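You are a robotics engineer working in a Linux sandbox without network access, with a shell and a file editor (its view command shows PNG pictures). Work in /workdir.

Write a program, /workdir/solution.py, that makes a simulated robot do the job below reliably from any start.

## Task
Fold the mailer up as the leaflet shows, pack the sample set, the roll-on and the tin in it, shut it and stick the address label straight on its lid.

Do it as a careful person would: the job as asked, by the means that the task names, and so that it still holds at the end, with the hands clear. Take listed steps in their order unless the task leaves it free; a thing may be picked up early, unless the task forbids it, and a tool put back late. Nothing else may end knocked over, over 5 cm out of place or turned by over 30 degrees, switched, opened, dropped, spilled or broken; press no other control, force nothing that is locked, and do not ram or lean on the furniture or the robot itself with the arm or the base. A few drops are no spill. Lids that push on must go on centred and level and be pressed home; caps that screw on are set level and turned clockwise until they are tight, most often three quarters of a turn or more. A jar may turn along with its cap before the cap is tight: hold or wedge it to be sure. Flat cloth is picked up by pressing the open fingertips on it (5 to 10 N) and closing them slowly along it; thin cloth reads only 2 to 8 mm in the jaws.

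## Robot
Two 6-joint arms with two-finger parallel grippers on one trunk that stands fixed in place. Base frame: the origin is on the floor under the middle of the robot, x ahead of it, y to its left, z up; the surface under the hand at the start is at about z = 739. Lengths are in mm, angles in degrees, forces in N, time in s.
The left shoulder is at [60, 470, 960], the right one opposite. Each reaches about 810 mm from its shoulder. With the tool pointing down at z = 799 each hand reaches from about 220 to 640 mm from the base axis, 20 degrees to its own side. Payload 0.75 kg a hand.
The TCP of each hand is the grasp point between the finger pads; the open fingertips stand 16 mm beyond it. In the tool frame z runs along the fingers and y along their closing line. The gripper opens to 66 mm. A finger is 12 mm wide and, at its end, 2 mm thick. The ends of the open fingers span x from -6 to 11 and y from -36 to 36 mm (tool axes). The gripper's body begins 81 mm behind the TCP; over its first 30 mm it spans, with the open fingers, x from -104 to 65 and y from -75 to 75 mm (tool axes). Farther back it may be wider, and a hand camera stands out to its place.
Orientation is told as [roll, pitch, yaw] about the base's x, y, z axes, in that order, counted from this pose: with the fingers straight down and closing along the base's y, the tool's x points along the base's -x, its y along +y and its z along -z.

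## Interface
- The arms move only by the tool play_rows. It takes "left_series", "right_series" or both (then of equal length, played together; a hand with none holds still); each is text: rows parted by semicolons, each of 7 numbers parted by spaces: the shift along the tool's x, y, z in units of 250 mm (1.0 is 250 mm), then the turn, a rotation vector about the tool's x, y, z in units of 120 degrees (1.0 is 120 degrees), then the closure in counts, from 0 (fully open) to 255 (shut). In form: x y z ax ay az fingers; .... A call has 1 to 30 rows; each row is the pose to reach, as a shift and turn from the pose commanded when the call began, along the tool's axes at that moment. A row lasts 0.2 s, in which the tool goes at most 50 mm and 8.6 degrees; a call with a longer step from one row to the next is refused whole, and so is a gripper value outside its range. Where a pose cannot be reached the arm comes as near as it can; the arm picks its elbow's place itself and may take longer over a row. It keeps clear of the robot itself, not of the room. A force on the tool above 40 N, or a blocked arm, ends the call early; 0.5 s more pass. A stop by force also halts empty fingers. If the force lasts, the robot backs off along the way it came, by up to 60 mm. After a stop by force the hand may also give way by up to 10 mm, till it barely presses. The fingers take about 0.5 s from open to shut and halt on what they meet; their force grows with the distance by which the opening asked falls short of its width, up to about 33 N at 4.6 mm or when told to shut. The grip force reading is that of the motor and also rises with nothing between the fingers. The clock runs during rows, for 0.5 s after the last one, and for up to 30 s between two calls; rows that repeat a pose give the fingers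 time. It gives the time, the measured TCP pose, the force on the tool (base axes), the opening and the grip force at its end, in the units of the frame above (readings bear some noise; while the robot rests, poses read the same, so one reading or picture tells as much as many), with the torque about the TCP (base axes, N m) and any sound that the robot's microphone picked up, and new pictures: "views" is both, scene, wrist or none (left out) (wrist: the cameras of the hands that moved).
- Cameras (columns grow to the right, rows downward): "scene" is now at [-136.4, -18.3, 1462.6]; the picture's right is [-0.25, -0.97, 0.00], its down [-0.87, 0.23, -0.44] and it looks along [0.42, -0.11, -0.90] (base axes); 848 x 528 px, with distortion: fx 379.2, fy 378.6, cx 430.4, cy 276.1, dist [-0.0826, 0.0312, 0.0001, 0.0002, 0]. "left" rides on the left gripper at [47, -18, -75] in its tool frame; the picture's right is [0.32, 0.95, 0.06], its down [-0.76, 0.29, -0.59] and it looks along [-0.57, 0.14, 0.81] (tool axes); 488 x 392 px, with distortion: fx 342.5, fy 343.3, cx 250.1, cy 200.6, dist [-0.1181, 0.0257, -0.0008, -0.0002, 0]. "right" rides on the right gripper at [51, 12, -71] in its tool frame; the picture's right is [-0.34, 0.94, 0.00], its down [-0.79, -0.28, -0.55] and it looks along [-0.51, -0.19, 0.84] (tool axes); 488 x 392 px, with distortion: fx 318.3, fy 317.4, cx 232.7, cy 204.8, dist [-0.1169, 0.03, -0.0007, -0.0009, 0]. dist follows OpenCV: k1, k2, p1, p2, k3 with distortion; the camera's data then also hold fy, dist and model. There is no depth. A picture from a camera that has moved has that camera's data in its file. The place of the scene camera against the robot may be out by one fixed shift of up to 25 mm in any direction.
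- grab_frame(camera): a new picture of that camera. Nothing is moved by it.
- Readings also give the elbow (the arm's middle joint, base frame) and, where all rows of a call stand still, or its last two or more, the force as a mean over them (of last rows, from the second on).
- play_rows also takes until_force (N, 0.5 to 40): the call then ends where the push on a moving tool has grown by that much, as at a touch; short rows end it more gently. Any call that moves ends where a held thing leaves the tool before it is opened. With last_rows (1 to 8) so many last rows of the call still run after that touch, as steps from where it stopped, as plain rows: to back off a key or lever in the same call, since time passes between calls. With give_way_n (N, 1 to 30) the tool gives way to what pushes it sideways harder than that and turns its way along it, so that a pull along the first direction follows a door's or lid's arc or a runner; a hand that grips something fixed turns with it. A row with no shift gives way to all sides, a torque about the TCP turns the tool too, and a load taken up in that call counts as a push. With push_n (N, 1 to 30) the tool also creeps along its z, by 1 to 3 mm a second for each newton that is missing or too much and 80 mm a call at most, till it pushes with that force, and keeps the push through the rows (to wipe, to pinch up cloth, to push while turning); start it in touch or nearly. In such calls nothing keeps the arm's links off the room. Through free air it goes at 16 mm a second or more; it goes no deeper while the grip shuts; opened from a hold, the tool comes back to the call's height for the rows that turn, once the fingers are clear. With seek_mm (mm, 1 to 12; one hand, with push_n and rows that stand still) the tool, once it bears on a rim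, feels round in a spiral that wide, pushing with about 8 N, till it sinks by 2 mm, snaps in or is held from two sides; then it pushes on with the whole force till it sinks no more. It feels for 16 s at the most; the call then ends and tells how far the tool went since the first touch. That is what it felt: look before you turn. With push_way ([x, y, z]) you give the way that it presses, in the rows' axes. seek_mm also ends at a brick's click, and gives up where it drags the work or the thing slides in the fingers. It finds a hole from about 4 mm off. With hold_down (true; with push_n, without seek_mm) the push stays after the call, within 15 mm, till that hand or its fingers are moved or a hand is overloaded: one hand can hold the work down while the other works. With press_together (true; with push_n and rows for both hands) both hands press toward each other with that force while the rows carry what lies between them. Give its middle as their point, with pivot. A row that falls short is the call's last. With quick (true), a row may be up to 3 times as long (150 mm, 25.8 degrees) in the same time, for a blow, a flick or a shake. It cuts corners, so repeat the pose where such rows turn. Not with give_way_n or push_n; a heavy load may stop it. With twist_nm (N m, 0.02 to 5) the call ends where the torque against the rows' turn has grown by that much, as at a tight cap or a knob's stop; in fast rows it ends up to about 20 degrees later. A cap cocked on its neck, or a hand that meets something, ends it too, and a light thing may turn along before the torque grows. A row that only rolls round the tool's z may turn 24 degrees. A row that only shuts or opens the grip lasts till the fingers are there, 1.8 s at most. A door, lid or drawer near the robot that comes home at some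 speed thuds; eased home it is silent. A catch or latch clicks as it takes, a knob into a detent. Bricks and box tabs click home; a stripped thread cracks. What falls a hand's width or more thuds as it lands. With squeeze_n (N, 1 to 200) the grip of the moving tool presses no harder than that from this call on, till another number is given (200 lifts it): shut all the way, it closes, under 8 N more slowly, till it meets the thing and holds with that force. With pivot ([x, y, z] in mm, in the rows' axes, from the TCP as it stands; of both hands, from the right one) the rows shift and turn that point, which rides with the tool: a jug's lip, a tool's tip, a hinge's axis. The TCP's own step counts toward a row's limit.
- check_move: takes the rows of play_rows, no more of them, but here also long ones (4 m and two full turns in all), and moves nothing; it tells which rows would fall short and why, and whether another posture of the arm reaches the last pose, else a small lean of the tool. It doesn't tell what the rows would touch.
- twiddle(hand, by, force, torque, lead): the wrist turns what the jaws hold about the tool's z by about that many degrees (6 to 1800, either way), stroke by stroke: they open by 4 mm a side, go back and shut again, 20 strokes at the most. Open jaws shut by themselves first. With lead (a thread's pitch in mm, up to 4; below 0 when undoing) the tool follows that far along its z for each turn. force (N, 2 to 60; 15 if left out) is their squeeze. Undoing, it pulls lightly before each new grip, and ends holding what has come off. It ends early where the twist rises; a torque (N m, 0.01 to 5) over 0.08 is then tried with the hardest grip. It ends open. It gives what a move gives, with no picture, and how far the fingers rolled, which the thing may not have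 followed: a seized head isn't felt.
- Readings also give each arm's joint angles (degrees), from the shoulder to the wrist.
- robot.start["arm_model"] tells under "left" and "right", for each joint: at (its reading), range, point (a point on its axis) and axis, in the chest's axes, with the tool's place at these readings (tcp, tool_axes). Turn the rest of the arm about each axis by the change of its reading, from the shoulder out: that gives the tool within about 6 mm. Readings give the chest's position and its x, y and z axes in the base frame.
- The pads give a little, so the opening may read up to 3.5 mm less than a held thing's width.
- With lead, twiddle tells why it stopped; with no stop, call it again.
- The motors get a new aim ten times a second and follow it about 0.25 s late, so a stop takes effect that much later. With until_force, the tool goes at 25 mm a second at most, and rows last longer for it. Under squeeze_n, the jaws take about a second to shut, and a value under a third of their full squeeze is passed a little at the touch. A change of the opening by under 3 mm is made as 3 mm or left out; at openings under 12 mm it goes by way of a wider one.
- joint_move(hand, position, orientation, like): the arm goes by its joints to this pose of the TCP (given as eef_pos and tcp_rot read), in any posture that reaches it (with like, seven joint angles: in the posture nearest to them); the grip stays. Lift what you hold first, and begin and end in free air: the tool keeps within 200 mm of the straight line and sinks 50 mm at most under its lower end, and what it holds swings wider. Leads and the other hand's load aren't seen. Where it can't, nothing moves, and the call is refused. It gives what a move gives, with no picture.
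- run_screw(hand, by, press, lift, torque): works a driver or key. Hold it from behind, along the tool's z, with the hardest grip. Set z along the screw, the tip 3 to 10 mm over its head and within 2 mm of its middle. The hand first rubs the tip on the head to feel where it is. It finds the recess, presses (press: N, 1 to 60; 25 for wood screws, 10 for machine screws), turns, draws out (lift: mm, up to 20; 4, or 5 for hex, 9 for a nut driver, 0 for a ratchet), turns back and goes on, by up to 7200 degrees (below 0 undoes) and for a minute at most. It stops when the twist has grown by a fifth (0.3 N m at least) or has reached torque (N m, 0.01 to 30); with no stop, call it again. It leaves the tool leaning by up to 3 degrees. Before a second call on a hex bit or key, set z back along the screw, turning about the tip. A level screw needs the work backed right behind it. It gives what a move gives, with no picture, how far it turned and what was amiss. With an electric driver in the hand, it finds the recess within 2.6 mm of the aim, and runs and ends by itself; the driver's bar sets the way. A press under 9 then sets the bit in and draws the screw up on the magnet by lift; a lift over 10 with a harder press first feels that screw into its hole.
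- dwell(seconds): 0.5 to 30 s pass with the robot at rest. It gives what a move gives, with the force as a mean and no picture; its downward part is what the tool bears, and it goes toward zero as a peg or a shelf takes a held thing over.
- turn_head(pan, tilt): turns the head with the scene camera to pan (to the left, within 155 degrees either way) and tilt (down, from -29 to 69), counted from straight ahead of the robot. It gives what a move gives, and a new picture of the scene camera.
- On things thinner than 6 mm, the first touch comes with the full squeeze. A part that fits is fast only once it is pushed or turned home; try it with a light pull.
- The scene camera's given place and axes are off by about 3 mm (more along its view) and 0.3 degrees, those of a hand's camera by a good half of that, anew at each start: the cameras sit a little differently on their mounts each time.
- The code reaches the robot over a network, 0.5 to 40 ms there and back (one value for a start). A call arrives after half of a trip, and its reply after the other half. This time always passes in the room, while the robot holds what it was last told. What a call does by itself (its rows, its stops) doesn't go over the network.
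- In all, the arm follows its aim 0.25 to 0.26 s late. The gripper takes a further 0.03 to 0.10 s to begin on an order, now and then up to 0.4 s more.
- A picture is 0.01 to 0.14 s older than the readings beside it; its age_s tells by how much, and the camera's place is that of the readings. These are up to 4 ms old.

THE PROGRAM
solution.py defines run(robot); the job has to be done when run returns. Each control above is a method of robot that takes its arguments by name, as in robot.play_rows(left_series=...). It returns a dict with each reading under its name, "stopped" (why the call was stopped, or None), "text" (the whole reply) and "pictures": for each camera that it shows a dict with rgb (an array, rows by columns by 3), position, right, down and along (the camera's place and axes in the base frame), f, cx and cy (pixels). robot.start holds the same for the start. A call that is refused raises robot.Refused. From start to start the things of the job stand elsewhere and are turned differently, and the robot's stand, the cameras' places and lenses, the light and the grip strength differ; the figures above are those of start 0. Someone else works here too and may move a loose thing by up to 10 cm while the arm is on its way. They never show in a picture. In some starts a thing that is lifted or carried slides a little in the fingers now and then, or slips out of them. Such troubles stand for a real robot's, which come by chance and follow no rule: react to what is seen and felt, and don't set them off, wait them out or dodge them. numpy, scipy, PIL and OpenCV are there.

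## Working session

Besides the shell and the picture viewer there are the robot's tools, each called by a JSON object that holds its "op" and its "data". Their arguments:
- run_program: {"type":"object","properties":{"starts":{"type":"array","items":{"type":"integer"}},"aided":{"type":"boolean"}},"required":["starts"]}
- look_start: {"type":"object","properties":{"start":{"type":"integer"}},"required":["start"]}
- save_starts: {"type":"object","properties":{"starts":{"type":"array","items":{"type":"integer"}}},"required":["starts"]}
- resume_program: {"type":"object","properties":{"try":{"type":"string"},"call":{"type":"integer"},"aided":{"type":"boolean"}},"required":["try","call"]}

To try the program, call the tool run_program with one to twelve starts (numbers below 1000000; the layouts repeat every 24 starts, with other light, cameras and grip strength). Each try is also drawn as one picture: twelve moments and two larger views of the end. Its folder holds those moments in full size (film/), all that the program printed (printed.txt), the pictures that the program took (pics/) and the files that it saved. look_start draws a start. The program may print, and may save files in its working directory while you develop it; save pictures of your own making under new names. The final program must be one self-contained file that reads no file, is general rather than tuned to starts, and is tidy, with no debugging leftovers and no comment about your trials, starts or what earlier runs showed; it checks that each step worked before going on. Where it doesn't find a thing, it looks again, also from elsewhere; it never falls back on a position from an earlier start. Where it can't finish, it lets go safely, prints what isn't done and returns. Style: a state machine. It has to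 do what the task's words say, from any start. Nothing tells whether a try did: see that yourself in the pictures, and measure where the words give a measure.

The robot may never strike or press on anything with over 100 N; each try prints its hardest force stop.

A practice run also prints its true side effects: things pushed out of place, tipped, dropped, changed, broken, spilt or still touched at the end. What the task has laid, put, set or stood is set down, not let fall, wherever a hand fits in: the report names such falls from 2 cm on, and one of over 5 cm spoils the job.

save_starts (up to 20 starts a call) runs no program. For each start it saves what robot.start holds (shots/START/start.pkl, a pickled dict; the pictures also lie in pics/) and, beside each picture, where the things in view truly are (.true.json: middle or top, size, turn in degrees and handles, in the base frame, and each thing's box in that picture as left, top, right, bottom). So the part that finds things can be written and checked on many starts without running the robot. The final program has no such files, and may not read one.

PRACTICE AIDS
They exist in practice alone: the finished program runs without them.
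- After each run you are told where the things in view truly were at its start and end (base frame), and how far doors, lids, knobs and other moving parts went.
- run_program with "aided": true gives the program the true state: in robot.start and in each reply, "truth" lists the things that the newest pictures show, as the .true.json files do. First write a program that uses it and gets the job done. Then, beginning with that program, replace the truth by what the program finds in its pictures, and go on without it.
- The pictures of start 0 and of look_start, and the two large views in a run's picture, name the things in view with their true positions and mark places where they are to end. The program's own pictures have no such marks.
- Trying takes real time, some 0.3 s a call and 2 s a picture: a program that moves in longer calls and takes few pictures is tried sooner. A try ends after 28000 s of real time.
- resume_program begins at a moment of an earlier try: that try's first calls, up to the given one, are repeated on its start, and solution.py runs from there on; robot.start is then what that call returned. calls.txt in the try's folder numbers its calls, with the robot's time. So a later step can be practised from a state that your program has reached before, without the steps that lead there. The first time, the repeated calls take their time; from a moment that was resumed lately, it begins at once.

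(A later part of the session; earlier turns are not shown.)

```bash
cd /workdir/dev/src; cat 10_core.py 15_pictures.py 20_mailer.py
```

```text
"""Folds up a flat mailer, packs three goods in it, shuts it and sticks the address label on its lid.

Lengths are in mm, angles in degrees and forces in N. Poses are 4 x 4 matrices in the table's frame, which is the base
frame raised to the table's top. The flat mailer (the blank) is the target against which cameras and arms are measured.
The state machine is the class Job at the end.
"""

import itertools
import math
import re
from collections import Counter
from dataclasses import dataclass, field, replace
from enum import Enum, IntEnum
from functools import cached_property, partial

import cv2
import numpy as np
from scipy.ndimage import map_coordinates
from scipy.optimize import least_squares
from scipy.spatial.transform import Rotation

SIDES = {"left": 1, "right": -1}
TOOL_DOWN = np.diag([-1.0, 1.0, -1.0])
OTHER = {"left": "right", "right": "left"}
FULL_OPENING = 66.0
FINGERTIP = 16.0
ROUGH_TABLE_HEIGHT = 739.0
DECK_CORNER = (190, 600, 840)


# ---------------------------------------------------------------- geometry

def vec(*values):
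    return np.array(values, float)


def unit(v):
    v = np.asarray(v, float)
    return v / np.linalg.norm(v)


def turn(axis, degrees):
    if isinstance(axis, str):
        axis = np.eye(3)["xyz".index(axis)]
    return cv2.Rodrigues(unit(axis) * math.radians(degrees))[0]


def pose(position=(0, 0, 0), axes=None):
    T = np.eye(4)
    T[:3, 3] = position
    if axes is not None:
        T[:3, :3] = axes
    return T


def inverse(T):
    return pose(-T[:3, :3].T @ T[:3, 3], T[:3, :3].T)


def apply(T, points):
    return np.asarray(points, float) @ T[:3, :3].T + T[:3, 3]


def rotvec(R):
    return Rotation.from_matrix(R).as_rotvec(degrees=True)


def from_rotvec(v):
    return cv2.Rodrigues(np.radians(v))[0]


def nudged(T, change):
    return T @ pose(change[:3], from_rotvec(change[3:6]))


def spot(x, y, yaw=0.0):
    """A place on the table."""
    return pose((x, y, 0), turn("z", yaw))


def blend(A, B, t):
    swing = rotvec(A[:3, :3].T @ B[:3, :3])
    return pose(A[:3, 3] * (1 - t) + B[:3, 3] * t, A[:3, :3] @ from_rotvec(swing * t))


def gap(A, B):
    """Distance (mm) and angle (degrees) between two poses."""
    return np.linalg.norm(A[:3, 3] - B[:3, 3]), np.linalg.norm(rotvec(A[:3, :3].T @ B[:3, :3]))


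def wrap(degrees, period=360.0):
    return (degrees + period / 2) % period - period / 2


def sin(degrees):
    return math.sin(math.radians(degrees))


def cos(degrees):
    return math.cos(math.radians(degrees))


def heading(direction):
    return math.degrees(math.atan2(direction[1], direction[0]))


def steps(first, last, step):
    return np.linspace(first, last, max(2, math.ceil(abs(last - first) / step) + 1))


def cheapest(options):
    return min(options, key=lambda option: option[0])


def read_pose(reply, side):
    axes = Rotation.from_euler("xyz", reply[side + "_tcp_rot"], degrees=True).as_matrix()
    return pose(reply[side + "_eef_pos"], axes @ TOOL_DOWN)


class Kinematics:
    """One arm's joints, from the model that the robot gives."""

    def __init__(self, start, side):
        model = start["arm_model"][side]
        chest = pose(start["chest position"], Rotation.from_matrix(np.array(start["chest axes"]).T).as_matrix())
        self.used = [i for i, (lo, hi) in enumerate(model["range"]) if hi > lo]
        self.at = np.array(model["at"])[self.used]
        self.range = np.array(model["range"])[self.used]
        self.points = apply(chest, np.array(model["point"])[self.used])
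        self.axes = np.array([unit(chest[:3, :3] @ model["axis"][i]) for i in self.used])
        self.tool = chest @ pose(model["tcp"], Rotation.from_matrix(np.array(model["tool_axes"]).T).as_matrix())

    def forward(self, q):
        """The tool's pose, and each joint's point and axis."""
        M = np.eye(4)
        points, axes = [], []
        for point, axis, angle in zip(self.points, self.axes, np.radians(q - self.at)):
            points.append(apply(M, point))
            axes.append(M[:3, :3] @ axis)
            R = cv2.Rodrigues(axis * angle)[0]
            M = M @ pose(point - R @ point, R)
        return M @ self.tool, np.array(points), np.array(axes)

    def solve(self, T, q):
        """Joint angles near q for a tool pose, and by how much they miss it."""
        q = np.array(q, float)
        for _ in range(60):
            now, points, axes = self.forward(q)
            miss = np.r_[T[:3, 3] - now[:3, 3], 200 * cv2.Rodrigues(T[:3, :3] @ now[:3, :3].T)[0].ravel()]
            if np.linalg.norm(miss) < 0.05:
                break
            J = np.vstack([np.cross(axes, now[:3, 3] - points).T, 200 * axes.T])
            step = np.degrees(np.linalg.solve(J.T @ J + 30 * np.eye(len(q)), J.T @ miss))
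            q = np.clip(q + step * min(1, 20 / np.abs(step).max()), *self.range.T)
        return q, np.linalg.norm(miss)
# ---------------------------------------------------------------- pictures

class Picture:
    """One camera picture with its lens, its place and the maps in which edges are looked for."""

    def __init__(self, data):
        self.K = np.array([[data["f"], 0, data["cx"]], [0, data.get("fy", data["f"]), data["cy"]], [0, 0, 1.0]])
        self.dist = np.array(data.get("dist", np.zeros(5)), float)
        axes = np.column_stack([data["right"], data["down"], data["along"]])
        self.T = pose(data["position"], Rotation.from_matrix(axes).as_matrix())
        red, green, blue = cv2.split(cv2.GaussianBlur(np.float32(data["rgb"]), (0, 0), 0.7) + 8)
        red, blue = (layer / np.median((layer / green)[np.abs(np.log(red / green)) < 0.18]) for layer in (red, blue))
        level = cv2.GaussianBlur((red + green + blue) / 3, (0, 0), 3)
        self.light = (red + green + blue) / 3
        self.level = level + 10
        self.pink = red - green
        self.green = np.maximum(green - (red + blue) / 2, 0)
        self.pale = self.green + self.light / 2
        self.paper = cv2.morphologyEx(np.minimum.reduce([red, green, blue]), cv2.MORPH_CLOSE, np.ones((7, 7)))
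        self.card = (self.pink > 0.13 * self.light) & (self.pink > 13)
        dim = (self.light < 0.52 * np.percentile(self.light, 80)) & ~self.card
        self.dark = cv2.morphologyEx(np.uint8(dim), cv2.MORPH_OPEN, np.ones((4, 4)))
        spread = cv2.morphologyEx(cv2.merge([red, green, blue]), cv2.MORPH_GRADIENT, np.ones((3, 3))).max(2)
        self.busy = spread > 0.14 * self.level
        self.blocked = cv2.dilate(self.dark, np.ones((5, 5)))

    @property
    def eye(self):
        return self.T[:3, 3]

    def project(self, points):
        p = apply(inverse(self.T), points)
        z = np.maximum(p[..., 2], 1.0)
        x, y = p[..., 0] / z, p[..., 1] / z
        k1, k2, p1, p2, _ = self.dist
        r2 = np.minimum(x * x + y * y, 3.0)
        g = 1 + k1 * r2 + k2 * r2 * r2
        xd = x * g + 2 * p1 * x * y + p2 * (r2 + 2 * x * x)
        yd = y * g + p1 * (r2 + 2 * y * y) + 2 * p2 * x * y
        return np.stack([self.K[0, 0] * xd + self.K[0, 2], self.K[1, 1] * yd + self.K[1, 2]], -1)

    def rays(self, px):
        """The sight lines through these pixels, in the camera's axes."""
        return np.insert(cv2.undistortPoints(np.float64(px)[:, None], self.K, self.dist)[:, 0], 2, 1, 1)

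    def holds(self, px, margin=1):
        h, w = self.light.shape
        return (px[..., 0] >= margin) & (px[..., 0] <= w - 1 - margin) & (px[..., 1] >= margin) & (px[..., 1] <= h - 1 - margin)

    def at(self, layer, px):
        return map_coordinates(layer, [px[..., 1], px[..., 0]], np.float32, order=1, mode="nearest")

    def response(self, cue, px, outward):
        """How well the picture shows an edge of this kind at these pixels; a clear one gives 1 or more."""
        def step(layer):
            return self.at(layer, px - outward) - self.at(layer, px + outward)

        def groove(layer):
            near_bank, near, far, far_bank = (self.at(layer, px + shift * outward) for shift in (-2.5, -0.4, 0.4, 2.5))
            return np.minimum(near_bank, far_bank) - (near + far) / 2

        measures = {
            Cue.CARD: lambda: step(self.pink) / 0.10,
            Cue.CUT: lambda: groove(self.pink) / 0.06,
            Cue.SHADE: lambda: np.abs(step(self.light)) / 0.14,
            Cue.CREASE: lambda: groove(self.light) / 0.04,
            Cue.GREEN: lambda: step(self.green) / 0.10,
            Cue.PALE: lambda: step(self.pale) / 0.10,
            Cue.BRIGHT: lambda: step(self.light) / 0.14,
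            Cue.PAPER: lambda: step(self.paper) / 0.14,
            Cue.DARK: lambda: -step(self.light) / 0.30,
        }
        return measures[cue]() / self.at(self.level, px) * self.holds(px, 3)


class Cue(IntEnum):
    """How an edge shows: card against the room, cut card against card, a change of shade, a groove, a coloured rim."""

    HIDDEN, CARD, CUT, SHADE, CREASE, GREEN, PALE, BRIGHT, PAPER, DARK = range(10)


class Sighting:
    """The points of a shape's edges that one picture should show."""

    def __init__(self, shape, picture):
        self.picture = picture
        points, along, outward = shape.edges()
        offsets, cues = shape.seen_in(picture)
        px = picture.project(points + offsets)
        self.shown = (cues != Cue.HIDDEN) & picture.holds(px, 3)
        self.offsets, self.cues, self.px = offsets[self.shown], cues[self.shown], px[self.shown]
        points = (points + offsets)[self.shown]
        normals = (picture.project(points + along[self.shown]) - self.px)[:, ::-1] * (1, -1)
        sense = np.sum((picture.project(points + outward[self.shown]) - self.px) * normals, 1, keepdims=True)
        length = np.linalg.norm(normals, axis=1, keepdims=True) + 1e-9
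        self.normals = np.where(sense < 0, -normals, normals) / length
        self.widths = np.where(np.isin(self.cues, (Cue.CREASE, Cue.CUT))[:, None], np.maximum(1, 1.4 * np.abs(sense) / length), 1)

    def search(self, reach):
        """How far across each edge (pixels) the picture shows it, and how clearly."""
        shifts = np.arange(-reach, reach + 0.1, 0.25)
        responses = np.zeros((len(self.px), len(shifts)))
        for cue in set(self.cues):
            these = self.cues == cue
            normals = self.normals[these, None]
            responses[these] = self.picture.response(cue, self.px[these, None] + normals * shifts[:, None], normals * self.widths[these, None])
        best = responses.argmax(1)
        return shifts[best], np.clip(responses.max(1), 0, 1) * np.where((best == 0) | (best == len(shifts) - 1), 0.3, 1)

    def shifts(self, shape):
        """How far across each edge (pixels) a changed shape has it."""
        return np.sum((self.picture.project(shape.edges()[0][self.shown] + self.offsets) - self.px) * self.normals, 1)


@dataclass
class Fit:
    shape: object
    values: np.ndarray
    information: np.ndarray
    support: float


def fit_edges(build, spread, pictures, reaches=(6, 4, 3, 2, 2)):
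    """Finds the values, each about 0 within its spread, for which the shape that they build matches the pictures."""
    spread = np.asarray(spread, float)
    values = np.zeros(len(spread))
    for reach in reaches:
        sightings = [Sighting(build(values), picture) for picture in pictures]
        found, clear = np.hstack([sighting.search(reach) for sighting in sightings])
        varied = [build(values + 0.1 * step) for step in np.eye(len(spread))]
        slopes = np.column_stack([np.concatenate([sighting.shifts(shape) for sighting in sightings]) / 0.1 for shape in varied])
        change = np.zeros(len(spread))
        for _ in range(6):
            weights = 0.5 * clear ** 2 / (1 + ((found - slopes @ change) / (reach / 4)) ** 2)
            information = slopes.T @ (slopes * weights[:, None])
            change = np.linalg.solve(information + np.diag(spread ** -2), slopes.T @ (weights * found) - values / spread ** 2)
        values = values + change
    return Fit(build(values), values, information, float(np.sum(clear * (np.abs(found - slopes @ change) < 1.2)) / (len(found) + 1)))


def agreement(shape, pictures, slack):
    """Grows with each point of the shape's edges that the pictures show within the slack (mm), and falls with each other one."""
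    def reach(picture):
        return max(1.25, round(slack * picture.K[0, 0] / np.linalg.norm(picture.eye - shape.place[:3, 3]) * 4) / 4)

    return sum(np.sum(Sighting(shape, picture).search(reach(picture))[1] - 0.4) for picture in pictures)
# ---------------------------------------------------------------- the mailer's shape
# The mailer's own frame has its origin on the table under the middle of the floor,
# x toward the lid, y to the left and z up. Outlines are those of the flat blank.

CARD = 3.0
THUMB_NOTCH = 13.0


@dataclass
class Panel:
    parent: str
    hinge: np.ndarray
    outward: np.ndarray
    outline: np.ndarray

    @property
    def length(self):
        return np.ptp(self.outline @ self.outward[:2])

    @property
    def width(self):
        return np.ptp(self.outline @ self.outward[1::-1])

    def point(self, along, radius):
        """The point of the blank at this place along the crease and this far from it."""
        return np.where(self.outward[:2] == 0, along, (self.hinge + radius * self.outward)[:2])

    def swing(self, degrees):
        R = turn(np.cross(self.outward, (0, 0, 1)), degrees)
        return pose(self.hinge - R @ self.hinge, R)


def make_panels():
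    def panel(parent, hinge, outward, outline, mirror=(1, 1)):
        outline = np.array(outline, float) * mirror
        if cv2.contourArea(outline.astype(np.float32), True) < 0:
            outline = outline[::-1]
        return Panel(parent, vec(*vec(*hinge) * mirror, CARD / 2), vec(*vec(*outward) * mirror, 0), outline)

    def across(half):
        return half + [(x, -y) for x, y in half[::-1]]

    def along(half):
        return half + [(-x, y) for x, y in half[::-1]]

    panels = {
        "floor": panel("", (0, 0), (1, 0), across([(-58.8, 98.3), (58.8, 98.3)])),
        "front wall": panel("floor", (-58.8, 0), (-1, 0), across([(-58.8, 95), (-129.8, 95)])),
        "back wall": panel("floor", (58.8, 0), (1, 0), across([(58.8, 95), (129.8, 95)])),
        "lid": panel("back wall", (129.8, 0), (1, 0), across([(129.8, 87), (244.3, 87)])),
        "tuck flap": panel("lid", (244.3, 0), (1, 0), across([(244.3, 82.4), (290, 82.4), (302.5, 75), (308.8, 61)])),
    }
    ear = [(61.5, 95), (61.5, 150), (112, 150), (127, 123), (127.5, 95)]
    wing = [(242, 87), (216, 149), (181, 149), (166, 139.5), (153, 128.3), (142.7, 116.3), (134.5, 101), (131, 87)]
    for side, s in SIDES.items():
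        for name, parent, start, half in (("outer wall", "floor", 98.3, [(60.3, 98.3), (60.3, 169.2)]),
                                          ("wall top", side + " outer wall", 169.2, [(56.5, 169.2), (56.5, 176)]),
                                          ("inner wall", side + " wall top", 176, [(56, 176), (54, 246)])):
            panels[f"{side} {name}"] = panel(parent, (0, start), (0, 1), along(half), (1, s))
        panels[side + " front ear"] = panel("front wall", (61.5, 95), (0, 1), ear, (-1, s))
        panels[side + " back ear"] = panel("back wall", (61.5, 95), (0, 1), ear, (1, s))
        panels[side + " lid wing"] = panel("lid", (198, 87), (0, 1), wing, (1, s))
    return panels


PANELS = make_panels()


def outline_marks(outline, spacing):
    """Points along a counter-clockwise outline, with the directions along it and out of it."""
    marks = []
    for a, b in zip(outline, np.roll(outline, -1, 0)):
        count = max(1, round(np.linalg.norm(b - a) / spacing))
        x, y = unit(b - a)
        marks += [((*(a + (b - a) * (i + 0.5) / count), 0), (x, y, 0), (y, -x, 0)) for i in range(count)]
    return np.array(marks).transpose(1, 0, 2)


def make_marks():
    """The marks on all panels' edges: where they are, whose they are, and which crease (if any) they lie on."""
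    marks, owners, creases = [], [], []
    for i, (name, panel) in enumerate(PANELS.items()):
        own = outline_marks(panel.outline, 6)
        own = own[:, (own[0, :, 0] > -129) | (np.abs(own[0, :, 1]) > THUMB_NOTCH)]
        own[0, :, 2] = CARD / 2
        crease = np.full(own.shape[1], -1)
        for k, (other, joined) in enumerate(PANELS.items()):
            if joined.parent and name in (other, joined.parent):
                crease[np.abs((own[0] - joined.hinge) @ joined.outward) < 0.1] = k
        marks.append(own)
        owners.append(np.full(len(crease), i))
        creases.append(crease)
    return np.concatenate(marks, 1), np.concatenate(owners), np.concatenate(creases)


MARKS, MARK_OWNERS, MARK_CREASES = make_marks()


@dataclass
class Mailer:
    """Where the mailer lies and how far each of its creases is folded."""

    place: np.ndarray
    folds: dict = field(default_factory=lambda: dict.fromkeys(PANELS, 0.0))

    def folded(self, changes):
        return Mailer(self.place, {**self.folds, **changes})

    def moved(self, place):
        return Mailer(place, self.folds)

    def frame(self, name):
        """Takes points of the flat blank to where this panel now has them."""
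        panel = PANELS[name]
        return self.frame(panel.parent) @ panel.swing(self.folds[name]) if panel.parent else self.place

    @cached_property
    def frames(self):
        return np.array([self.frame(name) for name in PANELS])

    def edges(self):
        frames = self.frames[MARK_OWNERS]
        points, along, outward = np.einsum("nij,knj->kni", frames[:, :3, :3], MARKS)
        return points + frames[:, :3, 3], along, outward

    def corners(self):
        return [apply(frame, np.insert(panel.outline, 2, CARD / 2, 1)) for frame, panel in zip(self.frames, PANELS.values())]

    def tucked_in(self):
        """Whether the tuck flap's edge is on the inner side of the front wall."""
        edge = apply(self.frame("tuck flap"), (*PANELS["tuck flap"].point(0, PANELS["tuck flap"].length), 0))
        return apply(inverse(self.frame("front wall")), edge)[2] > -2 * CARD

    def first_hit(self, eye, points):
        """How far beyond each point (mm) the sight line through it first meets card."""
        nearest = np.full(len(points), np.inf)
        for frame, panel in zip(self.frames, PANELS.values()):
            start, rays = apply(inverse(frame), eye), (points - eye) @ frame[:3, :3]
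            share = (CARD / 2 - start[2]) / np.where(rays[:, 2] == 0, 1e-9, rays[:, 2])
            normals = (np.roll(panel.outline, -1, 0) - panel.outline)[:, ::-1] * (1, -1)
            inside = np.all((start + share[:, None] * rays)[:, :2] @ normals.T <= np.sum(panel.outline * normals, 1), 1)
            nearest = np.where(inside & (share > 0), np.minimum(nearest, share), nearest)
        return (nearest - 1) * np.linalg.norm(points - eye, axis=1)

    def seen_in(self, picture):
        """For each mark, the offset to the face of the card that is seen, and how its edge shows."""
        points, along, outward = self.edges()
        normals = self.frames[MARK_OWNERS, :3, 2]
        sight = picture.eye - points
        pixel = np.linalg.norm(sight, axis=1) / picture.K[0, 0]
        across = np.cross(sight, along)
        across *= (np.sign(np.sum(across * outward, 1)) / np.linalg.norm(across, axis=1))[:, None]
        cut, facing = MARK_CREASES < 0, np.sum(sight * outward, 1) > 0.4 * np.linalg.norm(sight, axis=1)
        flat = np.array(list(self.folds.values()))[MARK_CREASES] < 25
        cues = np.where(cut, np.where(facing, Cue.CUT, Cue.SHADE), np.where(flat, Cue.CREASE, Cue.SHADE))
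        cues[np.isinf(self.first_hit(picture.eye, points + across * (2 + 1.5 * pixel[:, None])))] = Cue.CARD
        cues[self.first_hit(picture.eye, points - 1.5 * outward) < -4] = Cue.HIDDEN
        cues[picture.at(picture.blocked, picture.project(points)) > 0.5] = Cue.HIDDEN
        face = np.sign(np.sum(normals * np.where((~cut & (cues == Cue.CARD))[:, None], across, sight), 1))
        return normals * (CARD / 2 * face * (cues != Cue.CUT))[:, None], cues
```

```bash
cd /workdir/dev/src; cat 30_motion.py
```

```text
# ---------------------------------------------------------------- moving the arms

class Trouble(Exception):
    """A step did not work."""


class Refusal(Trouble):
    """The robot would not take a call."""


def check(condition, complaint):
    if not condition:
        raise Trouble(complaint)


Hold = Enum("Hold", "PRESS FRONT_WALL BACK_WALL GOODS LABEL")
# Low and high corners of the gripper's rail, motor, two cameras and wrist, in the tool's axes.
HAND_BOXES = (((-22, -75, -97), (17, 75, -73)), ((-36, -50, -97), (0, 50, -85)), ((-117, -23, -135), (10, 23, -95)),
              ((38, -28, -95), (68, 28, -70)), ((-30, -30, -220), (30, 30, -135)))
HAND_BODY = np.concatenate([list(itertools.product(*map(steps, low, high, [14] * 3))) for low, high in HAND_BOXES])


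def hand_points(opening):
    """Points all over the hand, in the tool's axes."""
    return np.concatenate([HAND_BODY, [(x * (6 + 0.35 * back), y * (opening / 2 + 2 + 0.35 * back), FINGERTIP - back)
                                       for x in (-1, 0, 1) for y in (-1, 1) for back in range(0, 70, 11)]])


@dataclass
class Way:
    """A pose of the TCP, with the opening of the jaws and the force that the tool is to exert there."""

    pose: np.ndarray
    opening: float = 0.0
    push: np.ndarray = field(default_factory=lambda: np.zeros(3))

    def carried(self, T):
        return Way(T @ self.pose, self.opening, T[:3, :3] @ self.push)

    def shifted(self, shift):
        return Way(pose(shift) @ self.pose, self.opening)

    def raised(self, height):
        return self.shifted((0, 0, height))

    def withdrawn(self, distance):
        return self.shifted(-distance * self.pose[:3, 2])

    def opened(self, opening):
        return replace(self, opening=opening)

    def pushing(self, force):
        return replace(self, push=np.array(force, float))

    def toward(self, other, t):
        return Way(blend(self.pose, other.pose, t), self.opening + (other.opening - self.opening) * t,
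                   self.push + (other.push - self.push) * t)


def attitude(spin=0.0, lean=0.0, toward=0.0):
    """Tool axes: pointing down, spun about the upright, the wrist then leant toward a compass heading."""
    return turn((-sin(toward), cos(toward), 0), lean) @ turn("z", spin) @ TOOL_DOWN


def fingertip_at(point, axes, opening=0.0, finger=0):
    """The way that puts the end of one finger's pad (-1, +1), or the middle between them (0), on a point."""
    return Way(pose(point, axes) @ pose((0, -finger * opening / 2, -FINGERTIP)), opening)


class Arm:
    """One arm. Aims are true poses over the table; commands lead them by the sag and friction of the joints."""

    SAG = vec(0, 0.28, 0.1, 0, 0, 0)
    SAG_PER_LEVER = vec(0, 3.15, 2.45, 3.0, 1.6, 0)
    FRICTION = vec(0.32, 0.02, 0.36, 0.3, 0.2, 0.35)
    FRICTION_PER_LEVER = vec(0, 1.8, 0.75, 0, 0, 0)
    GIVE = vec(0.8, 0.2, 0.28, 0.7, 1.0, 5.0)

    def __init__(self, start, side):
        self.side = side
        self.joints = Kinematics(start, side)
        self.footing = pose((0, 0, -ROUGH_TABLE_HEIGHT))
        self.offsets = np.zeros(6)
        self.shoulder = self.joints.points[0, :2]
        self.hold = None
        self.read(start)
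        self.camera = inverse(self.reading) @ Picture(start["pictures"][side]).T
        self.command = self.reading
        self.aim = Way(self.pose, self.opening)

    def read(self, reply):
        self.reading = read_pose(reply, self.side)
        self.q = self.joints.solve(self.reading, np.array(reply[self.side + "_joint angles"])[self.joints.used])[0]
        self.force = np.array(reply[self.side + "_force"])
        self.opening = reply[self.side + "_opening"]

    def pose_at(self, q):
        return self.footing @ self.joints.forward(q + self.offsets)[0]

    @property
    def pose(self):
        return self.pose_at(self.q)

    @property
    def holding(self):
        """The command that keeps the arm where it is, as after a stop."""
        return self.joints.forward(self.q + self.lead(self.q, np.zeros(3))[0])[0]

    @property
    def lag(self):
        return self.pose[:3, 3] - self.aim.pose[:3, 3]

    def angles_for(self, T, near):
        q, miss = self.joints.solve(inverse(self.footing) @ T, near + self.offsets)
        return q - self.offsets, miss

    def lead(self, q, push):
        """How far the command has to lead each joint to stand at q, and how much more to move it."""
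        tool, points, axes = self.joints.forward(q)
        speeds = np.cross(axes, tool[:3, 3] - points) / 1000
        wrist = np.cross(axes, points[4] - points)[:, 2] / 1000 * (np.arange(6) < 3)
        lever = (wrist + speeds[:, 2]) / 2
        return (self.SAG + self.SAG_PER_LEVER * lever + self.GIVE * (speeds @ push),
                self.FRICTION + self.FRICTION_PER_LEVER * np.abs(lever))

    def commands(self, ways):
        q = self.q
        lead, friction = self.lead(q, self.aim.push)
        sense = np.clip((self.joints.solve(self.command, q)[0] - lead - q) / friction, -1, 1)
        before = self.angles_for(self.aim.pose, q)[0] + lead
        commands = []
        for way in ways:
            q, miss = self.angles_for(way.pose, q)
            if miss > 2:
                raise Trouble(f"the {self.side} arm does not reach {way.pose[:3, 3].round()}")
            lead, friction = self.lead(q, way.push)
            sense = np.clip(sense + (q + lead - before) / 0.12, -1, 1)
            before = q + lead
            low, high = self.joints.range.T
            commands.append(self.joints.forward(np.clip(before + friction * sense, low + 1, high - 1))[0])
        return commands

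    def room(self, q, ways):
        """How far (degrees, up to 20) the joints stay from their limits when they follow these ways from q."""
        room, (low, high) = 20.0, self.joints.range.T
        for way in in_rows({self.side: ways}, {self.side: ways[0]}, 400, 20)[self.side]:
            previous, (q, miss) = q, self.angles_for(way.pose, q)
            room = min(room, (q - low).min() - miss, (high - q).min() - miss, 80 - np.abs(q - previous).max(), 20 - 20 * miss)
            if room < 0:
                break
        return room

    def postures(self, ways):
        """Joint angles at the first of these ways from which all of them can be followed, each with its room."""
        for wrist in ((0, 50, 0), (0, 50, 120), (0, 50, -120), (0, -40, 0), (0, -40, 120), (0, -40, -120)):
            q = self.angles_for(ways[0].pose, vec(45, 35, 85, *wrist))[0]
            room = self.room(q, ways)
            if room > 1:
                yield q, room

    def can_follow(self, ways):
        return any(room > 2.5 for _, room in self.postures(ways))

    def posture_for(self, ways):
        postures = list(self.postures(ways))
        check(postures, f"the {self.side} arm has no posture for {ways[-1].pose[:3, 3].round()}")
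        return max(postures, key=lambda posture: posture[1] - np.abs(posture[0] - self.q).max() / 40)[0]

    def keeps_wrist_bent(self, ways):
        """Whether the wrist stays well off straight along these ways; there it would have to whirl round."""
        q = self.posture_for(ways)
        for way in in_rows({self.side: ways}, {self.side: ways[0]}, 50)[self.side]:
            q = self.angles_for(way.pose, q)[0]
            if abs(q[4] + self.offsets[4]) < 10:
                return False
        return True


def in_rows(paths, starts, speed, swing=6.5):
    """Cuts the paths of one or both hands, way by way in step, into rows of 0.2 s."""
    rows = {side: [] for side in paths}
    last = dict(starts)
    for i in range(max(map(len, paths.values()))):
        goal = {side: path[min(i, len(path) - 1)] for side, path in paths.items()}
        count = 1
        for side in paths:
            distance, angle = gap(last[side].pose, goal[side].pose)
            count = max(count, math.ceil(distance / (0.2 * speed) - 0.01), math.ceil(angle / swing - 0.01))
        for side in paths:
            rows[side] += [last[side].toward(goal[side], (k + 1) / count) for k in range(count)]
        last = goal
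    return rows


def shortfall(reply):
    """What a reply tells of rows that were out of reach by more than a little."""
    text = " ".join(f"{key}: {value}" for key, value in reply.items() if "out of reach" in key)
    misses = np.array(re.findall(r"short by ([\d.]+) mm and ([\d.]+) degrees", text), float)
    return "" if misses.size and np.all(misses < (6, 3)) else text


class Rig:
    """Both arms, and the calls that move them."""

    def __init__(self, robot):
        self.robot = robot
        self.arms = {side: Arm(robot.start, side) for side in SIDES}
        self.reply = robot.start
        self.clicks = 0

    def call(self, control, **arguments):
        try:
            self.reply = getattr(self.robot, control)(**arguments)
        except self.robot.Refused as refusal:
            raise Refusal(f"{control} was refused: {refusal}") from None
        self.clicks += str(self.reply.get("heard")).count("click")
        for side, arm in self.arms.items():
            if side + "_eef_pos" in self.reply:
                arm.read(self.reply)
        return self.reply

    def wait(self, seconds):
        self.call("dwell", seconds=seconds)

    def move(self, side, *ways, speed=160, **options):
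        self.move_both({side: ways}, speed, **options)

    def move_both(self, paths, speed=160, **options):
        aims = in_rows(paths, {side: self.arms[side].aim for side in paths}, speed)
        rows = {side: [Way(T, way.opening) for T, way in zip(self.arms[side].commands(ways), ways)] for side, ways in aims.items()}
        while all(rows.values()):
            rows = in_rows(rows, {side: Way(self.arms[side].command, self.arms[side].aim.opening) for side in paths}, 240, 8.4)
            done = self.play({side: ways[:30] for side, ways in rows.items()}, options)
            rows = {side: ways[done:] for side, ways in rows.items()}
        for side, ways in aims.items():
            self.arms[side].aim = ways[-1]

    def play(self, rows, options):
        """Plays rows of commands and tells how many were played; card sliding out of the jaws only interrupts them."""
        series = {}
        for side, ways in rows.items():
            lines = []
            for way in ways:
                step = inverse(self.arms[side].command) @ way.pose
                numbers = np.r_[step[:3, 3] / 250, rotvec(step[:3, :3]) / 120]
                closure = round(255 * (1 - np.clip(way.opening / FULL_OPENING, 0, 1)))
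                lines.append(" ".join(f"{number:.6f}" for number in numbers) + f" {closure}")
            series[side + "_series"] = ";".join(lines)
        reply = self.call("play_rows", **series, **options)
        stopped = reply["stopped"] or shortfall(reply)
        row = re.search(r"stopped in row (\d+)", stopped)
        done = min(int(row[1]), len(lines)) if row else len(lines)
        for side, ways in rows.items():
            arm = self.arms[side]
            arm.command = arm.holding if stopped else ways[-1].pose
            arm.aim = Way(arm.pose, ways[done - 1].opening)
        if reply["stopped"]:
            self.press_again(SIDES.keys() - rows.keys())
        if stopped and ("left the tool" not in stopped or any(self.arms[side].hold == Hold.GOODS for side in rows)):
            raise Trouble(f"the move was stopped: {stopped}")
        return done

    def press_again(self, sides):
        """A stop also slackens an arm that was at rest, which then has to take up its push anew."""
        for side in sides:
            arm = self.arms[side]
            arm.command = arm.holding
            if arm.aim.push.any():
                self.move(side, arm.aim)

    def swing(self, side, ways):
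        """Goes through free air to the first of these ways, in a posture that suits all of them."""
        arm = self.arms[side]
        start, goal = arm.q, arm.posture_for(ways)
        try:
            self.move_joints(side, goal)
        except Refusal:
            for share in (0.3, 0.7, 1.0):
                self.move_joints(side, start + share * (goal - start))
        arm.aim = Way(ways[0].pose, arm.aim.opening)

    def move_joints(self, side, q):
        arm = self.arms[side]
        q = np.clip(q + arm.lead(q, np.zeros(3))[0], *(arm.joints.range + (1, -1)).T)
        command = arm.joints.forward(q)[0]
        like = np.zeros(7)
        like[arm.joints.used] = q
        orientation = Rotation.from_matrix(command[:3, :3] @ TOOL_DOWN).as_euler("xyz", degrees=True)
        reply = self.call("joint_move", hand=side, position=command[:3, 3].tolist(), orientation=orientation.tolist(),
                          like=like.tolist())
        arm.command = arm.holding if reply["stopped"] else command
        arm.aim = Way(arm.pose, arm.aim.opening)
        if reply["stopped"]:
            self.press_again([OTHER[side]])
            raise Trouble(f"the move was stopped: {reply['stopped']}")
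```

```bash
cd /workdir/dev/src; cat 40_finding.py 50_eyes.py
```

```text
# ---------------------------------------------------------------- finding things in pictures

class Grid:
    """Points over a part of the table. Rows follow x and columns y."""

    def __init__(self, low, high, step):
        self.low, self.step = vec(*low), step
        self.xy = np.stack(np.meshgrid(*(np.arange(a, b, step) for a, b in zip(low, high)), indexing="ij"), -1)

    def points(self, z=0.0):
        return np.insert(self.xy.astype(float), 2, z, -1)

    def cover(self, polygons):
        mask = np.zeros(self.xy.shape[:2], np.uint8)
        for corners in polygons:
            cells = ((np.asarray(corners)[:, :2] - self.low) / self.step)[:, ::-1]
            cv2.fillConvexPoly(mask, cv2.convexHull(np.clip(cells, -9999, 9999).round().astype(np.int32)), 1)
        return mask


def rectangle(length, width):
    return np.array([(1, 1), (-1, 1), (-1, -1), (1, -1)]) * (length / 2, width / 2)


@dataclass
class Solid:
    """A flat-topped thing: a box, a round tin, or the label on its feeder."""

    size: np.ndarray
    height: float
    rim: Cue
    foot: Cue = Cue.HIDDEN
    round: bool = False
    place: np.ndarray = field(default_factory=lambda: np.eye(4))

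    @property
    def outline(self):
        if self.round:
            return self.size[0] / 2 * np.array([(cos(angle), sin(angle)) for angle in range(0, 360, 10)])
        return rectangle(*self.size)

    def corners(self, z=0.0):
        return apply(self.place, np.insert(self.outline, 2, z, 1))

    def edges(self):
        """Marks along the top's outline, then along the foot's."""
        first = self.corners()
        second = np.roll(first, -1, 0)
        count = 36 // len(first)
        foot = np.concatenate([first + (second - first) * (i + 1) / (count + 1) for i in range(count)])
        along = np.tile((second - first) / np.linalg.norm(second - first, axis=1, keepdims=True), (2 * count, 1))
        return np.concatenate([foot + (0, 0, self.height), foot]), along, np.cross(along, (0, 0, 1))

    def seen_in(self, picture):
        points, _, outward = self.edges()
        near = np.sum((picture.eye - points) * outward, 1) > 0.1 * np.linalg.norm(picture.eye - points, axis=1)
        top = np.arange(len(points)) < len(points) / 2
        return np.zeros_like(points), np.where(top, np.where(near & bool(self.foot), Cue.BRIGHT, self.rim), np.where(near, self.foot, Cue.HIDDEN))

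    def moved(self, place):
        return replace(self, place=place)

    def turned(self, degrees):
        return self.moved(self.place @ spot(0, 0, degrees))

    def varied(self, change):
        return replace(self, place=self.place @ spot(*change[:3]), size=self.size + change[3:5], height=self.height + change[5])


GOODS = {
    "sample set": Solid(vec(85, 52), 16, Cue.SHADE, Cue.DARK),
    "roll-on": Solid(vec(91, 30), 16, Cue.PALE, Cue.GREEN),
    "tin": Solid(vec(49, 49), 16, Cue.BRIGHT, round=True),
}
LABEL = Solid(vec(80, 56), 75.5, Cue.PAPER)
LABEL_GRIP = 29


def solid_candidates(solid, picture, middles, count):
    """The places on a grid at which the picture shows most of the solid's outline."""
    margin = math.ceil(np.linalg.norm(solid.size) / 2 / middles.step)
    grid = Grid(middles.low - margin * middles.step, middles.xy[-1, -1] + (margin + 0.5) * middles.step, middles.step)
    toward_eye = picture.eye[:2] - grid.xy
    levels = [(grid.points(z), cue) for z, cue in ((solid.height, solid.rim), (0, solid.foot)) if cue]
    levels = [(picture.project(points), [picture.project(points + step) for step in grid.step * np.eye(3)[:2]], cue) for points, cue in levels]
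    shown = []
    for angle in range(0, 360, 15):
        responses = [picture.response(cue, px, (by_x - px) * cos(angle) + (by_y - px) * sin(angle)) for px, (by_x, by_y), cue in levels]
        response = np.where(toward_eye @ (cos(angle), sin(angle)) > 0, responses[-1], responses[0])
        shown.append(np.clip(response, -0.5, 1))
    rows, columns = middles.xy.shape[:2]
    yaws = [0] if solid.round else range(-90, 90, 5)
    scores = np.zeros((len(yaws), rows, columns), np.float32)
    for score, yaw in zip(scores, yaws):
        points, _, outward = solid.moved(spot(0, 0, yaw)).edges()
        for (i, j), direction in zip((points[points[:, 2] == 0, :2] / grid.step).round().astype(int) + margin, outward):
            score += shown[round(heading(direction) / 15) % len(shown)][i:i + rows, j:j + columns]
    best, candidates = scores.max(0), []
    for _ in range(count):
        cell = np.unravel_index(best.argmax(), best.shape)
        candidates.append(solid.moved(spot(*middles.xy[cell], yaws[scores[(slice(None), *cell)].argmax()])))
        best[np.linalg.norm(middles.xy - middles.xy[cell], axis=-1) < min(15, rows * middles.step / 8)] = 0
    return candidates


def fit_solid(solid, picture):
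    """Fits a solid to the picture. Its support is the less for clutter round it, and for colours of other things on it."""
    pixel = np.linalg.norm(solid.place[:3, 3] - picture.eye) / picture.K[0, 0]
    reaches = [max(2, round(millimetres / pixel)) for millimetres in (5, 4, 2.5, 2)]
    fit = fit_edges(solid.varied, [5, 5, 5, *(0.03 * solid.size), 0.5], [picture], reaches)
    points, _, outward = fit.shape.edges()
    outermost = (np.sum((picture.eye - points) * outward, 1) > 0) == (np.arange(len(points)) >= len(points) / 2)
    around = picture.project(points + outward * (4 + 2 * pixel))[outermost]
    within = picture.project(points - outward * (1 + pixel))[outermost]
    foreign = picture.card | (picture.green > 0.12 * picture.level) & (solid.foot != Cue.GREEN)
    clutter, stain = np.mean(picture.at(picture.busy, around)), np.mean(picture.at(foreign, within) - picture.at(foreign, around))
    rim = points[:len(points) // 2]
    card = np.mean([picture.at(picture.card, picture.project(rim + share * (rim.mean(0) - rim))) for share in (0.25, 0.6)])
    likelihood = (1 - 0.5 * clutter) * np.interp(stain, (0.15, 0.5), (1, 0.7)) * np.interp(card, (0.4, 0.6), (1, 0.6))
    return replace(fit, support=fit.support * likelihood)


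def best_fit(fits):
    return max(fits, key=lambda fit: fit.support)


def find_solid(solid, picture, grid):
    """The best fit of a solid within a part of the table."""
    return best_fit(fit_solid(candidate, picture) for candidate in solid_candidates(solid, picture, grid, 6))


def fit_held_label(label, pinch, picture):
    """Fits the label's shift, turn, droop and height against the place where it is pinched."""
    def build(change):
        droop = pose((0, 0, change[4]), turn("y", 6 + change[3]))
        return replace(label, height=0, place=pinch @ spot(*change[:3]) @ droop @ spot(LABEL_GRIP, 0))

    def fitted(guess):
        fit = fit_edges(lambda change: build(guess + change), [5, 5, 6, 3, 1.5], [picture], (14, 10, 6, 4, 3))
        return replace(fit, values=guess + fit.values)

    guesses = [vec(0, shift, yaw, 0, 0) for shift in (0, -8, 8) for yaw in (0, -12, 12, -24, 24)]
    return best_fit(map(fitted, guesses))


def match_outline(mailer, picture, yaws, reach):
    """Shifts and turns the mailer over the table till it best covers the card in the picture."""
    span, step = 440, 4
    middle = apply(mailer.place, (110, 0, 0))[:2]
    points = Grid(middle - span - reach, middle + span + reach - 1, step).points()
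    px = picture.project(points)
    near = (picture.eye[2] / np.linalg.norm(points - picture.eye, axis=-1)) ** 2 * ((points - picture.eye) @ picture.T[:3, 2] > 20)
    votes = np.float32((2 * picture.at(picture.card, px) - 1) * (1 - picture.at(picture.dark, px)) * picture.holds(px) * near)
    matches = []
    for yaw in yaws:
        turned = mailer.moved(mailer.place @ spot(0, 0, yaw))
        shadows = [picture.eye + (corners - picture.eye) * picture.eye[2] / np.maximum(picture.eye[2] - corners[:, 2:], 1)
                   for corners in turned.corners()]
        cover = np.float32(Grid(middle - span, middle + span - 1, step).cover(shadows))
        _, score, _, cell = cv2.minMaxLoc(cv2.matchTemplate(votes, cover, cv2.TM_CCORR))
        matches.append((score, turned.moved(spot(*(vec(*cell)[::-1] * step - reach)) @ turned.place)))
    return max(matches, key=lambda match: match[0])[1]


def find_line(picture, middle, direction, length, offsets):
    """The clearest straight edge on the table near this direction, as a frame whose x runs along it, and its clarity."""
    lines = []
    for yaw in np.arange(direction - 10, direction + 10, 0.25):
        frame = spot(*middle, yaw)
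        points = apply(frame, Grid((-length / 2, offsets[0]), (length / 2, offsets[1]), 2).points())
        px = picture.project(points)
        response = picture.response(Cue.BRIGHT, px, picture.project(points + 3 * frame[:3, 1]) - px)
        response = np.clip(response, -0.3, 0.3) * (picture.at(picture.blocked | picture.card, px) == 0)
        clarity = np.mean([np.abs(part.mean(0)) for part in np.array_split(response, 8)], 0)
        lines.append((frame @ spot(0, offsets[0] + 2 * clarity.argmax()), clarity.max()))
    return max(lines, key=lambda line: line[1])


def fit_mailer(mailer, pictures, loose=(), reaches=(6, 4, 3, 2, 2)):
    """Fits the mailer's place, its front and back wall and the loose folds to the pictures."""
    names = list({"front wall": 0, "back wall": 0, "lid": 0, **dict.fromkeys(loose)})

    def build(change):
        return mailer.moved(mailer.place @ spot(*change[:3])).folded({name: mailer.folds[name] + more for name, more in zip(names, change[3:])})

    return fit_edges(build, [8, 8, 4] + [6 if name in loose else 1.5 for name in names], pictures, reaches)


def sweep_fold(mailer, pictures, name):
    """The mailer with this fold at the angle that the pictures bear out best."""
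    def score(angle, slack):
        return likeness(mailer.folded({name: angle}), pictures, slack) - min(4, 0.15 * abs(angle - mailer.folds[name]))

    def refined(angle):
        return angle + fit_edges(lambda change: mailer.folded({name: angle + change[0]}), [4], pictures, (4, 2)).values[0]

    angles = np.arange(-20 if "ear" in name else 0, 121, 4)
    scores = np.pad([score(angle, 2.2) for angle in angles], 1, constant_values=-np.inf)
    peaks = np.flatnonzero((scores[1:-1] >= scores[:-2]) & (scores[1:-1] >= scores[2:]))
    candidates = [mailer.folds[name], *angles[peaks[np.argsort(-scores[peaks + 1])[:3]]]]
    return mailer.folded({name: max(map(refined, candidates), key=lambda angle: score(angle, 1.5))})


def aim_camera(picture, blank):
    """Turns a hand's camera about the wrist till the card that its picture shows lies roughly on the blank."""
    grid, wrist = Grid((-200, -700), (900, 700), 3), pose((0, 0, -100))
    cover = grid.cover(blank.corners())
    px = 10 * np.argwhere(picture.blocked[::10, ::10] == 0)[:, ::-1]
    px = px[picture.rays(px) @ picture.T[2, :3] < -0.35]
    rays, votes = picture.rays(px), 2 * picture.at(picture.card, px) - 1

    def overlap(T):
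        points = T[:2, 3] - rays @ T[:2, :3].T * (T[2, 3] / (rays @ T[2, :3]))[:, None]
        return votes @ map_coordinates(cover, ((points - grid.low) / grid.step).T, order=0)

    turns = itertools.product(steps(-10, 10, 1.25), steps(-10, 10, 1.25), steps(-9, 9, 3))
    picture.T = max((picture.T @ wrist @ pose(axes=from_rotvec(swing)) @ inverse(wrist) for swing in turns), key=overlap)


def fit_camera(picture, blank, spread, reaches):
    """Puts the picture's camera where the blank shows it to be. A seventh value of the spread lets the blank turn."""
    given = picture.T
    fit = fit_edges(lambda change: blank.moved(given @ inverse(nudged(given, change)) @ blank.place @ spot(0, 0, sum(change[6:]))),
                    spread, [picture], reaches)
    picture.T = nudged(given, fit.values)
    return fit


def calibrate(arm, sights):
    """Sets the arm's joint offsets, footing and camera mount from where its camera was seen to be. Gives the misfit."""
    offsets, footing, camera, middle = arm.offsets, arm.footing, arm.camera, spot(350, 0)
    spread = np.r_[[2.0] * 6, 15, 15, 15, 0.15, 0.15, 0.3, 1.5, 1.5, 2, 0.2, 0.2, 0.2]
    floor = np.diag([0.3, 0.3, 0.3, 0.1, 0.1, 0.1]) ** 2
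    weights = [np.linalg.cholesky(np.linalg.inv(2 * np.linalg.inv(information + 1e-4 * np.eye(6)) + floor)).T for _, _, information in sights]

    def misfits(change):
        arm.offsets = offsets + change[:6]
        arm.footing = nudged(middle, change[6:]) @ inverse(middle) @ footing
        arm.camera = nudged(camera, change[12:])
        errors = [inverse(seen) @ arm.pose_at(q) @ arm.camera for q, seen, _ in sights]
        return np.concatenate([W @ np.r_[error[:3, 3], rotvec(error[:3, :3])] for W, error in zip(weights, errors)] + [change / spread])

    remaining = misfits(least_squares(misfits, np.zeros(len(spread)), loss="soft_l1", f_scale=2, x_scale=spread).x)
    arm.aim = Way(arm.pose, arm.aim.opening)
    return np.median(np.abs(remaining))


def track_mailer(mailer, pictures, loose):
    """The fit of the mailer to the pictures, the last of which is the scene camera's. The loose folds may be at any angle."""
    def settled(guess):
        fit = fit_mailer(guess, pictures)
        guess = fit.shape
        for name in loose:
            guess = sweep_fold(guess, pictures, name)
        return fit_mailer(guess, pictures, loose, (3, 2, 2)) if loose else fit

    fit = settled(mailer)
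    elsewhere = match_outline(fit.shape, pictures[-1], range(-45, 46, 3), 160)
    if np.any(np.greater(gap(elsewhere.place, fit.shape.place), (6, 4))):
        fit = max(fit, settled(fit_mailer(mailer.moved(elsewhere.place), pictures[-1:]).shape), key=lambda fit: likeness(fit.shape, pictures, 1.5))
    return fit


def coverage(mailer, picture):
    """Grows with the card in the picture that the mailer covers, and falls with all else that it covers."""
    step = max(2, round(6 * picture.K[0, 0] / np.linalg.norm(picture.eye - mailer.place[:3, 3])))
    px = step * np.argwhere(picture.blocked[::step, ::step] == 0)[:, ::-1]
    outline = picture.project(mailer.edges()[0])
    px = px[np.all((px > outline.min(0)) & (px < outline.max(0)), 1)]
    covered = np.isfinite(mailer.first_hit(picture.eye, apply(picture.T, picture.rays(px)))) if len(px) else []
    return np.sum(2 * picture.at(picture.card, px[covered]) - 1)


def likeness(mailer, pictures, slack):
    return agreement(mailer, pictures, slack) + 0.2 * sum(coverage(mailer, picture) for picture in pictures)
# ---------------------------------------------------------------- keeping track of things

GOODS_AREA = Grid((160, -200), (700, 440), 2.5)
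LABEL_AREA = Grid((270, -620), (670, -170), 2.5)
FAIR_SUPPORT, GOOD_SUPPORT = 0.52, 0.62
HEAD_POSES = ((0, 55), (-12, 60), (12, 50))
# The left hand's spin, lean, heading of lean and place, from where it looks over the table.
LOOKOUTS = ((0, 0, 0, 330, 440), (0, 30, 45, 300, 240), (150, 30, 135, 480, 300), (180, 30, 135, 480, 240),
            (-150, 15, 180, 480, 300), (-120, 15, 180, 300, 240))
# The left hand's spin, lean and heading of lean, the point of the blank that its camera looks at, and the distance.
CALIBRATION_VIEWS = (
    (0, 28, 90, 60, 130, 300), (0, 0, 0, 120, 110, 230), (0, 52, 90, 90, 90, 270), (-45, 45, 70, 150, 100, 240),
    (-90, 50, 90, 60, 110, 240), (-90, 20, 60, 120, 110, 200), (-90, 0, 0, 60, 150, 200), (90, 25, 90, 60, 60, 260),
    (180, 25, 90, 20, 160, 220), (180, 50, 90, 40, 100, 260), (180, 25, 180, 120, 110, 240))


def aloft(side, axes, x=340, y=300):
    return Way(pose((x, SIDES[side] * y, 240), axes), FULL_OPENING)


class Eyes:
    """What the cameras have shown of the mailer, the goods, the label and the table."""

    def __init__(self, rig):
        self.rig = rig
        self.scene = pose((0, 0, -ROUGH_TABLE_HEIGHT))
        self.mailer = Mailer(spot(320, 0))
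        self.goods, self.packed = {}, {}
        self.label = self.table_edge = self.leaflet = None

    def picture(self, camera):
        arm = self.rig.arms.get(camera)
        if arm:
            self.rig.wait(0.5)
        picture = Picture(self.rig.call("grab_frame", camera=camera)["pictures"][camera])
        picture.T = arm.pose @ arm.camera if arm else self.scene @ picture.T
        return picture

    def clear_view(self, side):
        self.rig.swing(side, [aloft(side, attitude(), 330, 440)])

    def find_blank(self):
        """Finds the flat mailer, and by it where the scene camera is over the table."""
        for pan, tilt in HEAD_POSES:
            self.rig.call("turn_head", pan=pan, tilt=tilt)
            picture = self.picture("scene")
            given = picture.T
            blank = match_outline(Mailer(spot(320, 0)), picture, range(-60, 61, 4), 320)
            fit = fit_camera(picture, blank, [20, 20, 20, 0.25, 0.25, 0.25, 4], (8, 6, 4, 3, 2, 2))
            if fit.support > 0.5:
                self.scene = picture.T @ inverse(given) @ self.scene
                self.mailer = blank.moved(blank.place @ spot(0, 0, fit.values[6]))
                return
        raise Trouble("the flat mailer is not seen")

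    def sight_blank(self, side):
        """Looks at the blank from many postures of an arm. Gives the joint angles and camera poses."""
        arm, s, sights = self.rig.arms[side], SIDES[side], []
        for spin, lean, toward, u, v, distance in CALIBRATION_VIEWS:
            axes = attitude(s * spin, lean, s * toward)
            position = apply(self.mailer.place, (u, s * v, 0)) - axes @ (distance * vec(-sin(21), 0, cos(21)) + arm.camera[:3, 3])
            least_height = LABEL.height + 45 - (hand_points(FULL_OPENING) @ axes[2]).min()
            way = Way(pose(np.maximum(position, (290, -999, least_height)), axes), FULL_OPENING)
            try:
                if arm.room(arm.q, [arm.aim, way]) < 5:
                    self.rig.move(side, aloft(side, arm.aim.pose[:3, :3]))
                    self.rig.swing(side, [aloft(side, axes), way])
                self.rig.move(side, way)
            except Trouble:
                continue
            picture = self.picture(side)
            aim_camera(picture, self.mailer)
            for reaches in ((20, 14, 10, 6), (5, 4, 3)):
                fit = fit_camera(picture, self.mailer, [20, 20, 20, 4, 4, 4], reaches)
            if fit.support > 0.45:
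                sights.append((arm.q, picture.T, fit.information))
        self.rig.move(side, aloft(side, arm.aim.pose[:3, :3]))
        self.clear_view(side)
        return sights

    def calibrate_arms(self):
        """Measures both arms against the blank, then lays the table's frame as near to the base frame as they allow."""
        arms = self.rig.arms.values()
        for arm in arms:
            sights = self.sight_blank(arm.side)
            check(len(sights) >= 6 and calibrate(arm, sights) < 0.8, f"the {arm.side} camera's views of the blank do not agree")
        shift = spot(*-np.mean([apply(arm.footing, (350, 0, ROUGH_TABLE_HEIGHT))[:2] - (350, 0) for arm in arms], 0))
        self.scene, self.mailer = shift @ self.scene, self.mailer.moved(shift @ self.mailer.place)
        for arm in arms:
            arm.footing, arm.aim = shift @ arm.footing, arm.aim.carried(shift)
        measured = self.mailer.place
        check(gap(self.observe().place, measured)[0] < 3, "the blank has moved while the arms were measured against it")

    def search_near(self, solid, picture, reach):
        """Finds a solid near where it is thought to be, and keeps it the same way round."""
        middle, yaw = solid.place[:2, 3], heading(solid.place[:3, 0])
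        fit = best_fit([fit_solid(solid, picture), find_solid(solid, picture, Grid(middle - reach, middle + reach + 1, 2))])
        if fit.support < FAIR_SUPPORT:
            return None
        place = fit.shape.place
        return fit.shape.moved(spot(*place[:2, 3], yaw + (not solid.round) * wrap(heading(place[:3, 0]) - yaw, 180)))

    def seek(self, name, solid, grid, side, *taken):
        """Finds a solid in the pictures taken or with the scene camera. Till it is plain to see, a free hand goes round and looks."""
        def pictures():
            yield from taken
            yield self.picture("scene")
            for spin, lean, toward, x, y in LOOKOUTS:
                self.rig.swing(side, [aloft(side, attitude(SIDES[side] * spin, lean, SIDES[side] * toward), x, y)])
                yield from map(self.picture, ("scene", side))

        fits = []
        for picture in pictures():
            fits.append(find_solid(solid, picture, grid))
            if fits[-1].support > GOOD_SUPPORT:
                break
        best = best_fit(fits)
        check(best.support > (FAIR_SUPPORT + GOOD_SUPPORT) / 2, f"the {name} is not seen")
        return best.shape

    def find_label(self):
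        self.clear_view("right")
        self.label = self.seek("label", LABEL, LABEL_AREA, "right")

    def survey_table(self):
        self.goods = {name: self.seek(name, solid, GOODS_AREA, "left") for name, solid in GOODS.items()}
        self.find_label()
        picture = self.picture("scene")
        x, y, _ = np.concatenate([*self.mailer.corners(), *(solid.corners() for solid in self.goods.values())]).max(0)
        edge, clarity = find_line(picture, (450, 0), 0, 400, (y - 20, 500))
        self.table_edge = edge if clarity > 0.19 else spot(450, y + 10)
        foot, clarity = find_line(picture, (0, -40), -90, 300, (x - 20, 740))
        self.leaflet = foot if clarity > 0.19 else spot(x + 15, 0, -90)

    def review_goods(self):
        """Looks whether any of the goods on the table lies elsewhere by now."""
        picture = self.picture("scene")
        for name, solid in self.goods.items():
            if not self.search_near(solid, picture, 12):
                fit = find_solid(solid, picture, GOODS_AREA)
                self.goods[name] = fit.shape if fit.support > GOOD_SUPPORT else solid

    def note_packed(self):
        """What has slipped from the fingers into the mailer counts as packed."""
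        for name, solid in list(self.goods.items()):
            place = inverse(self.mailer.place) @ solid.place
            if np.all(np.abs(place[:2, 3]) < (56, 86)):
                self.packed[name] = self.goods.pop(name).moved(place)

    def look_inside(self):
        """Measures with the left hand's camera where the packed goods lie on the mailer's floor."""
        place = self.observe("left").place
        picture = self.picture("left")
        picture.T = pose((0, 0, -CARD)) @ picture.T
        for name, solid in self.packed.items():
            found = self.search_near(solid.moved(place @ solid.place), picture, 22)
            self.packed[name] = found.moved(inverse(place) @ found.place) if found else solid

    def expect(self, folds):
        self.mailer = self.mailer.folded(folds)

    def observe(self, side=None, *loose):
        """Looks at the mailer with the scene camera and one hand's. The loose folds may be at any angle."""
        pictures = [self.picture(camera) for camera in (side, "scene") if camera]
        fit = track_mailer(self.mailer, pictures, loose)
        check(fit.support > 0.25, "the mailer is not recognised")
        self.mailer = fit.shape
        return self.mailer

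    def obstacles(self):
        """Boxes (frame, low and high corner) round the robot's deck, the leaflet, the mailer's panels and the goods."""
        boxes = {"deck": (self.rig.arms["left"].footing, (0, -600, 0), DECK_CORNER),
                 "leaflet": (self.leaflet @ pose(axes=turn("x", -20)), (-600, 0, -50), (600, 200, 400))}
        for frame, (name, panel) in zip(self.mailer.frames, PANELS.items()):
            boxes[name] = (frame, (*panel.outline.min(0), 0), (*panel.outline.max(0), CARD))
        for name, solid in self.goods.items():
            boxes[name] = (solid.place, (*5 - solid.size / 2, 0), (*solid.size / 2 - 5, solid.height))
        return boxes
```

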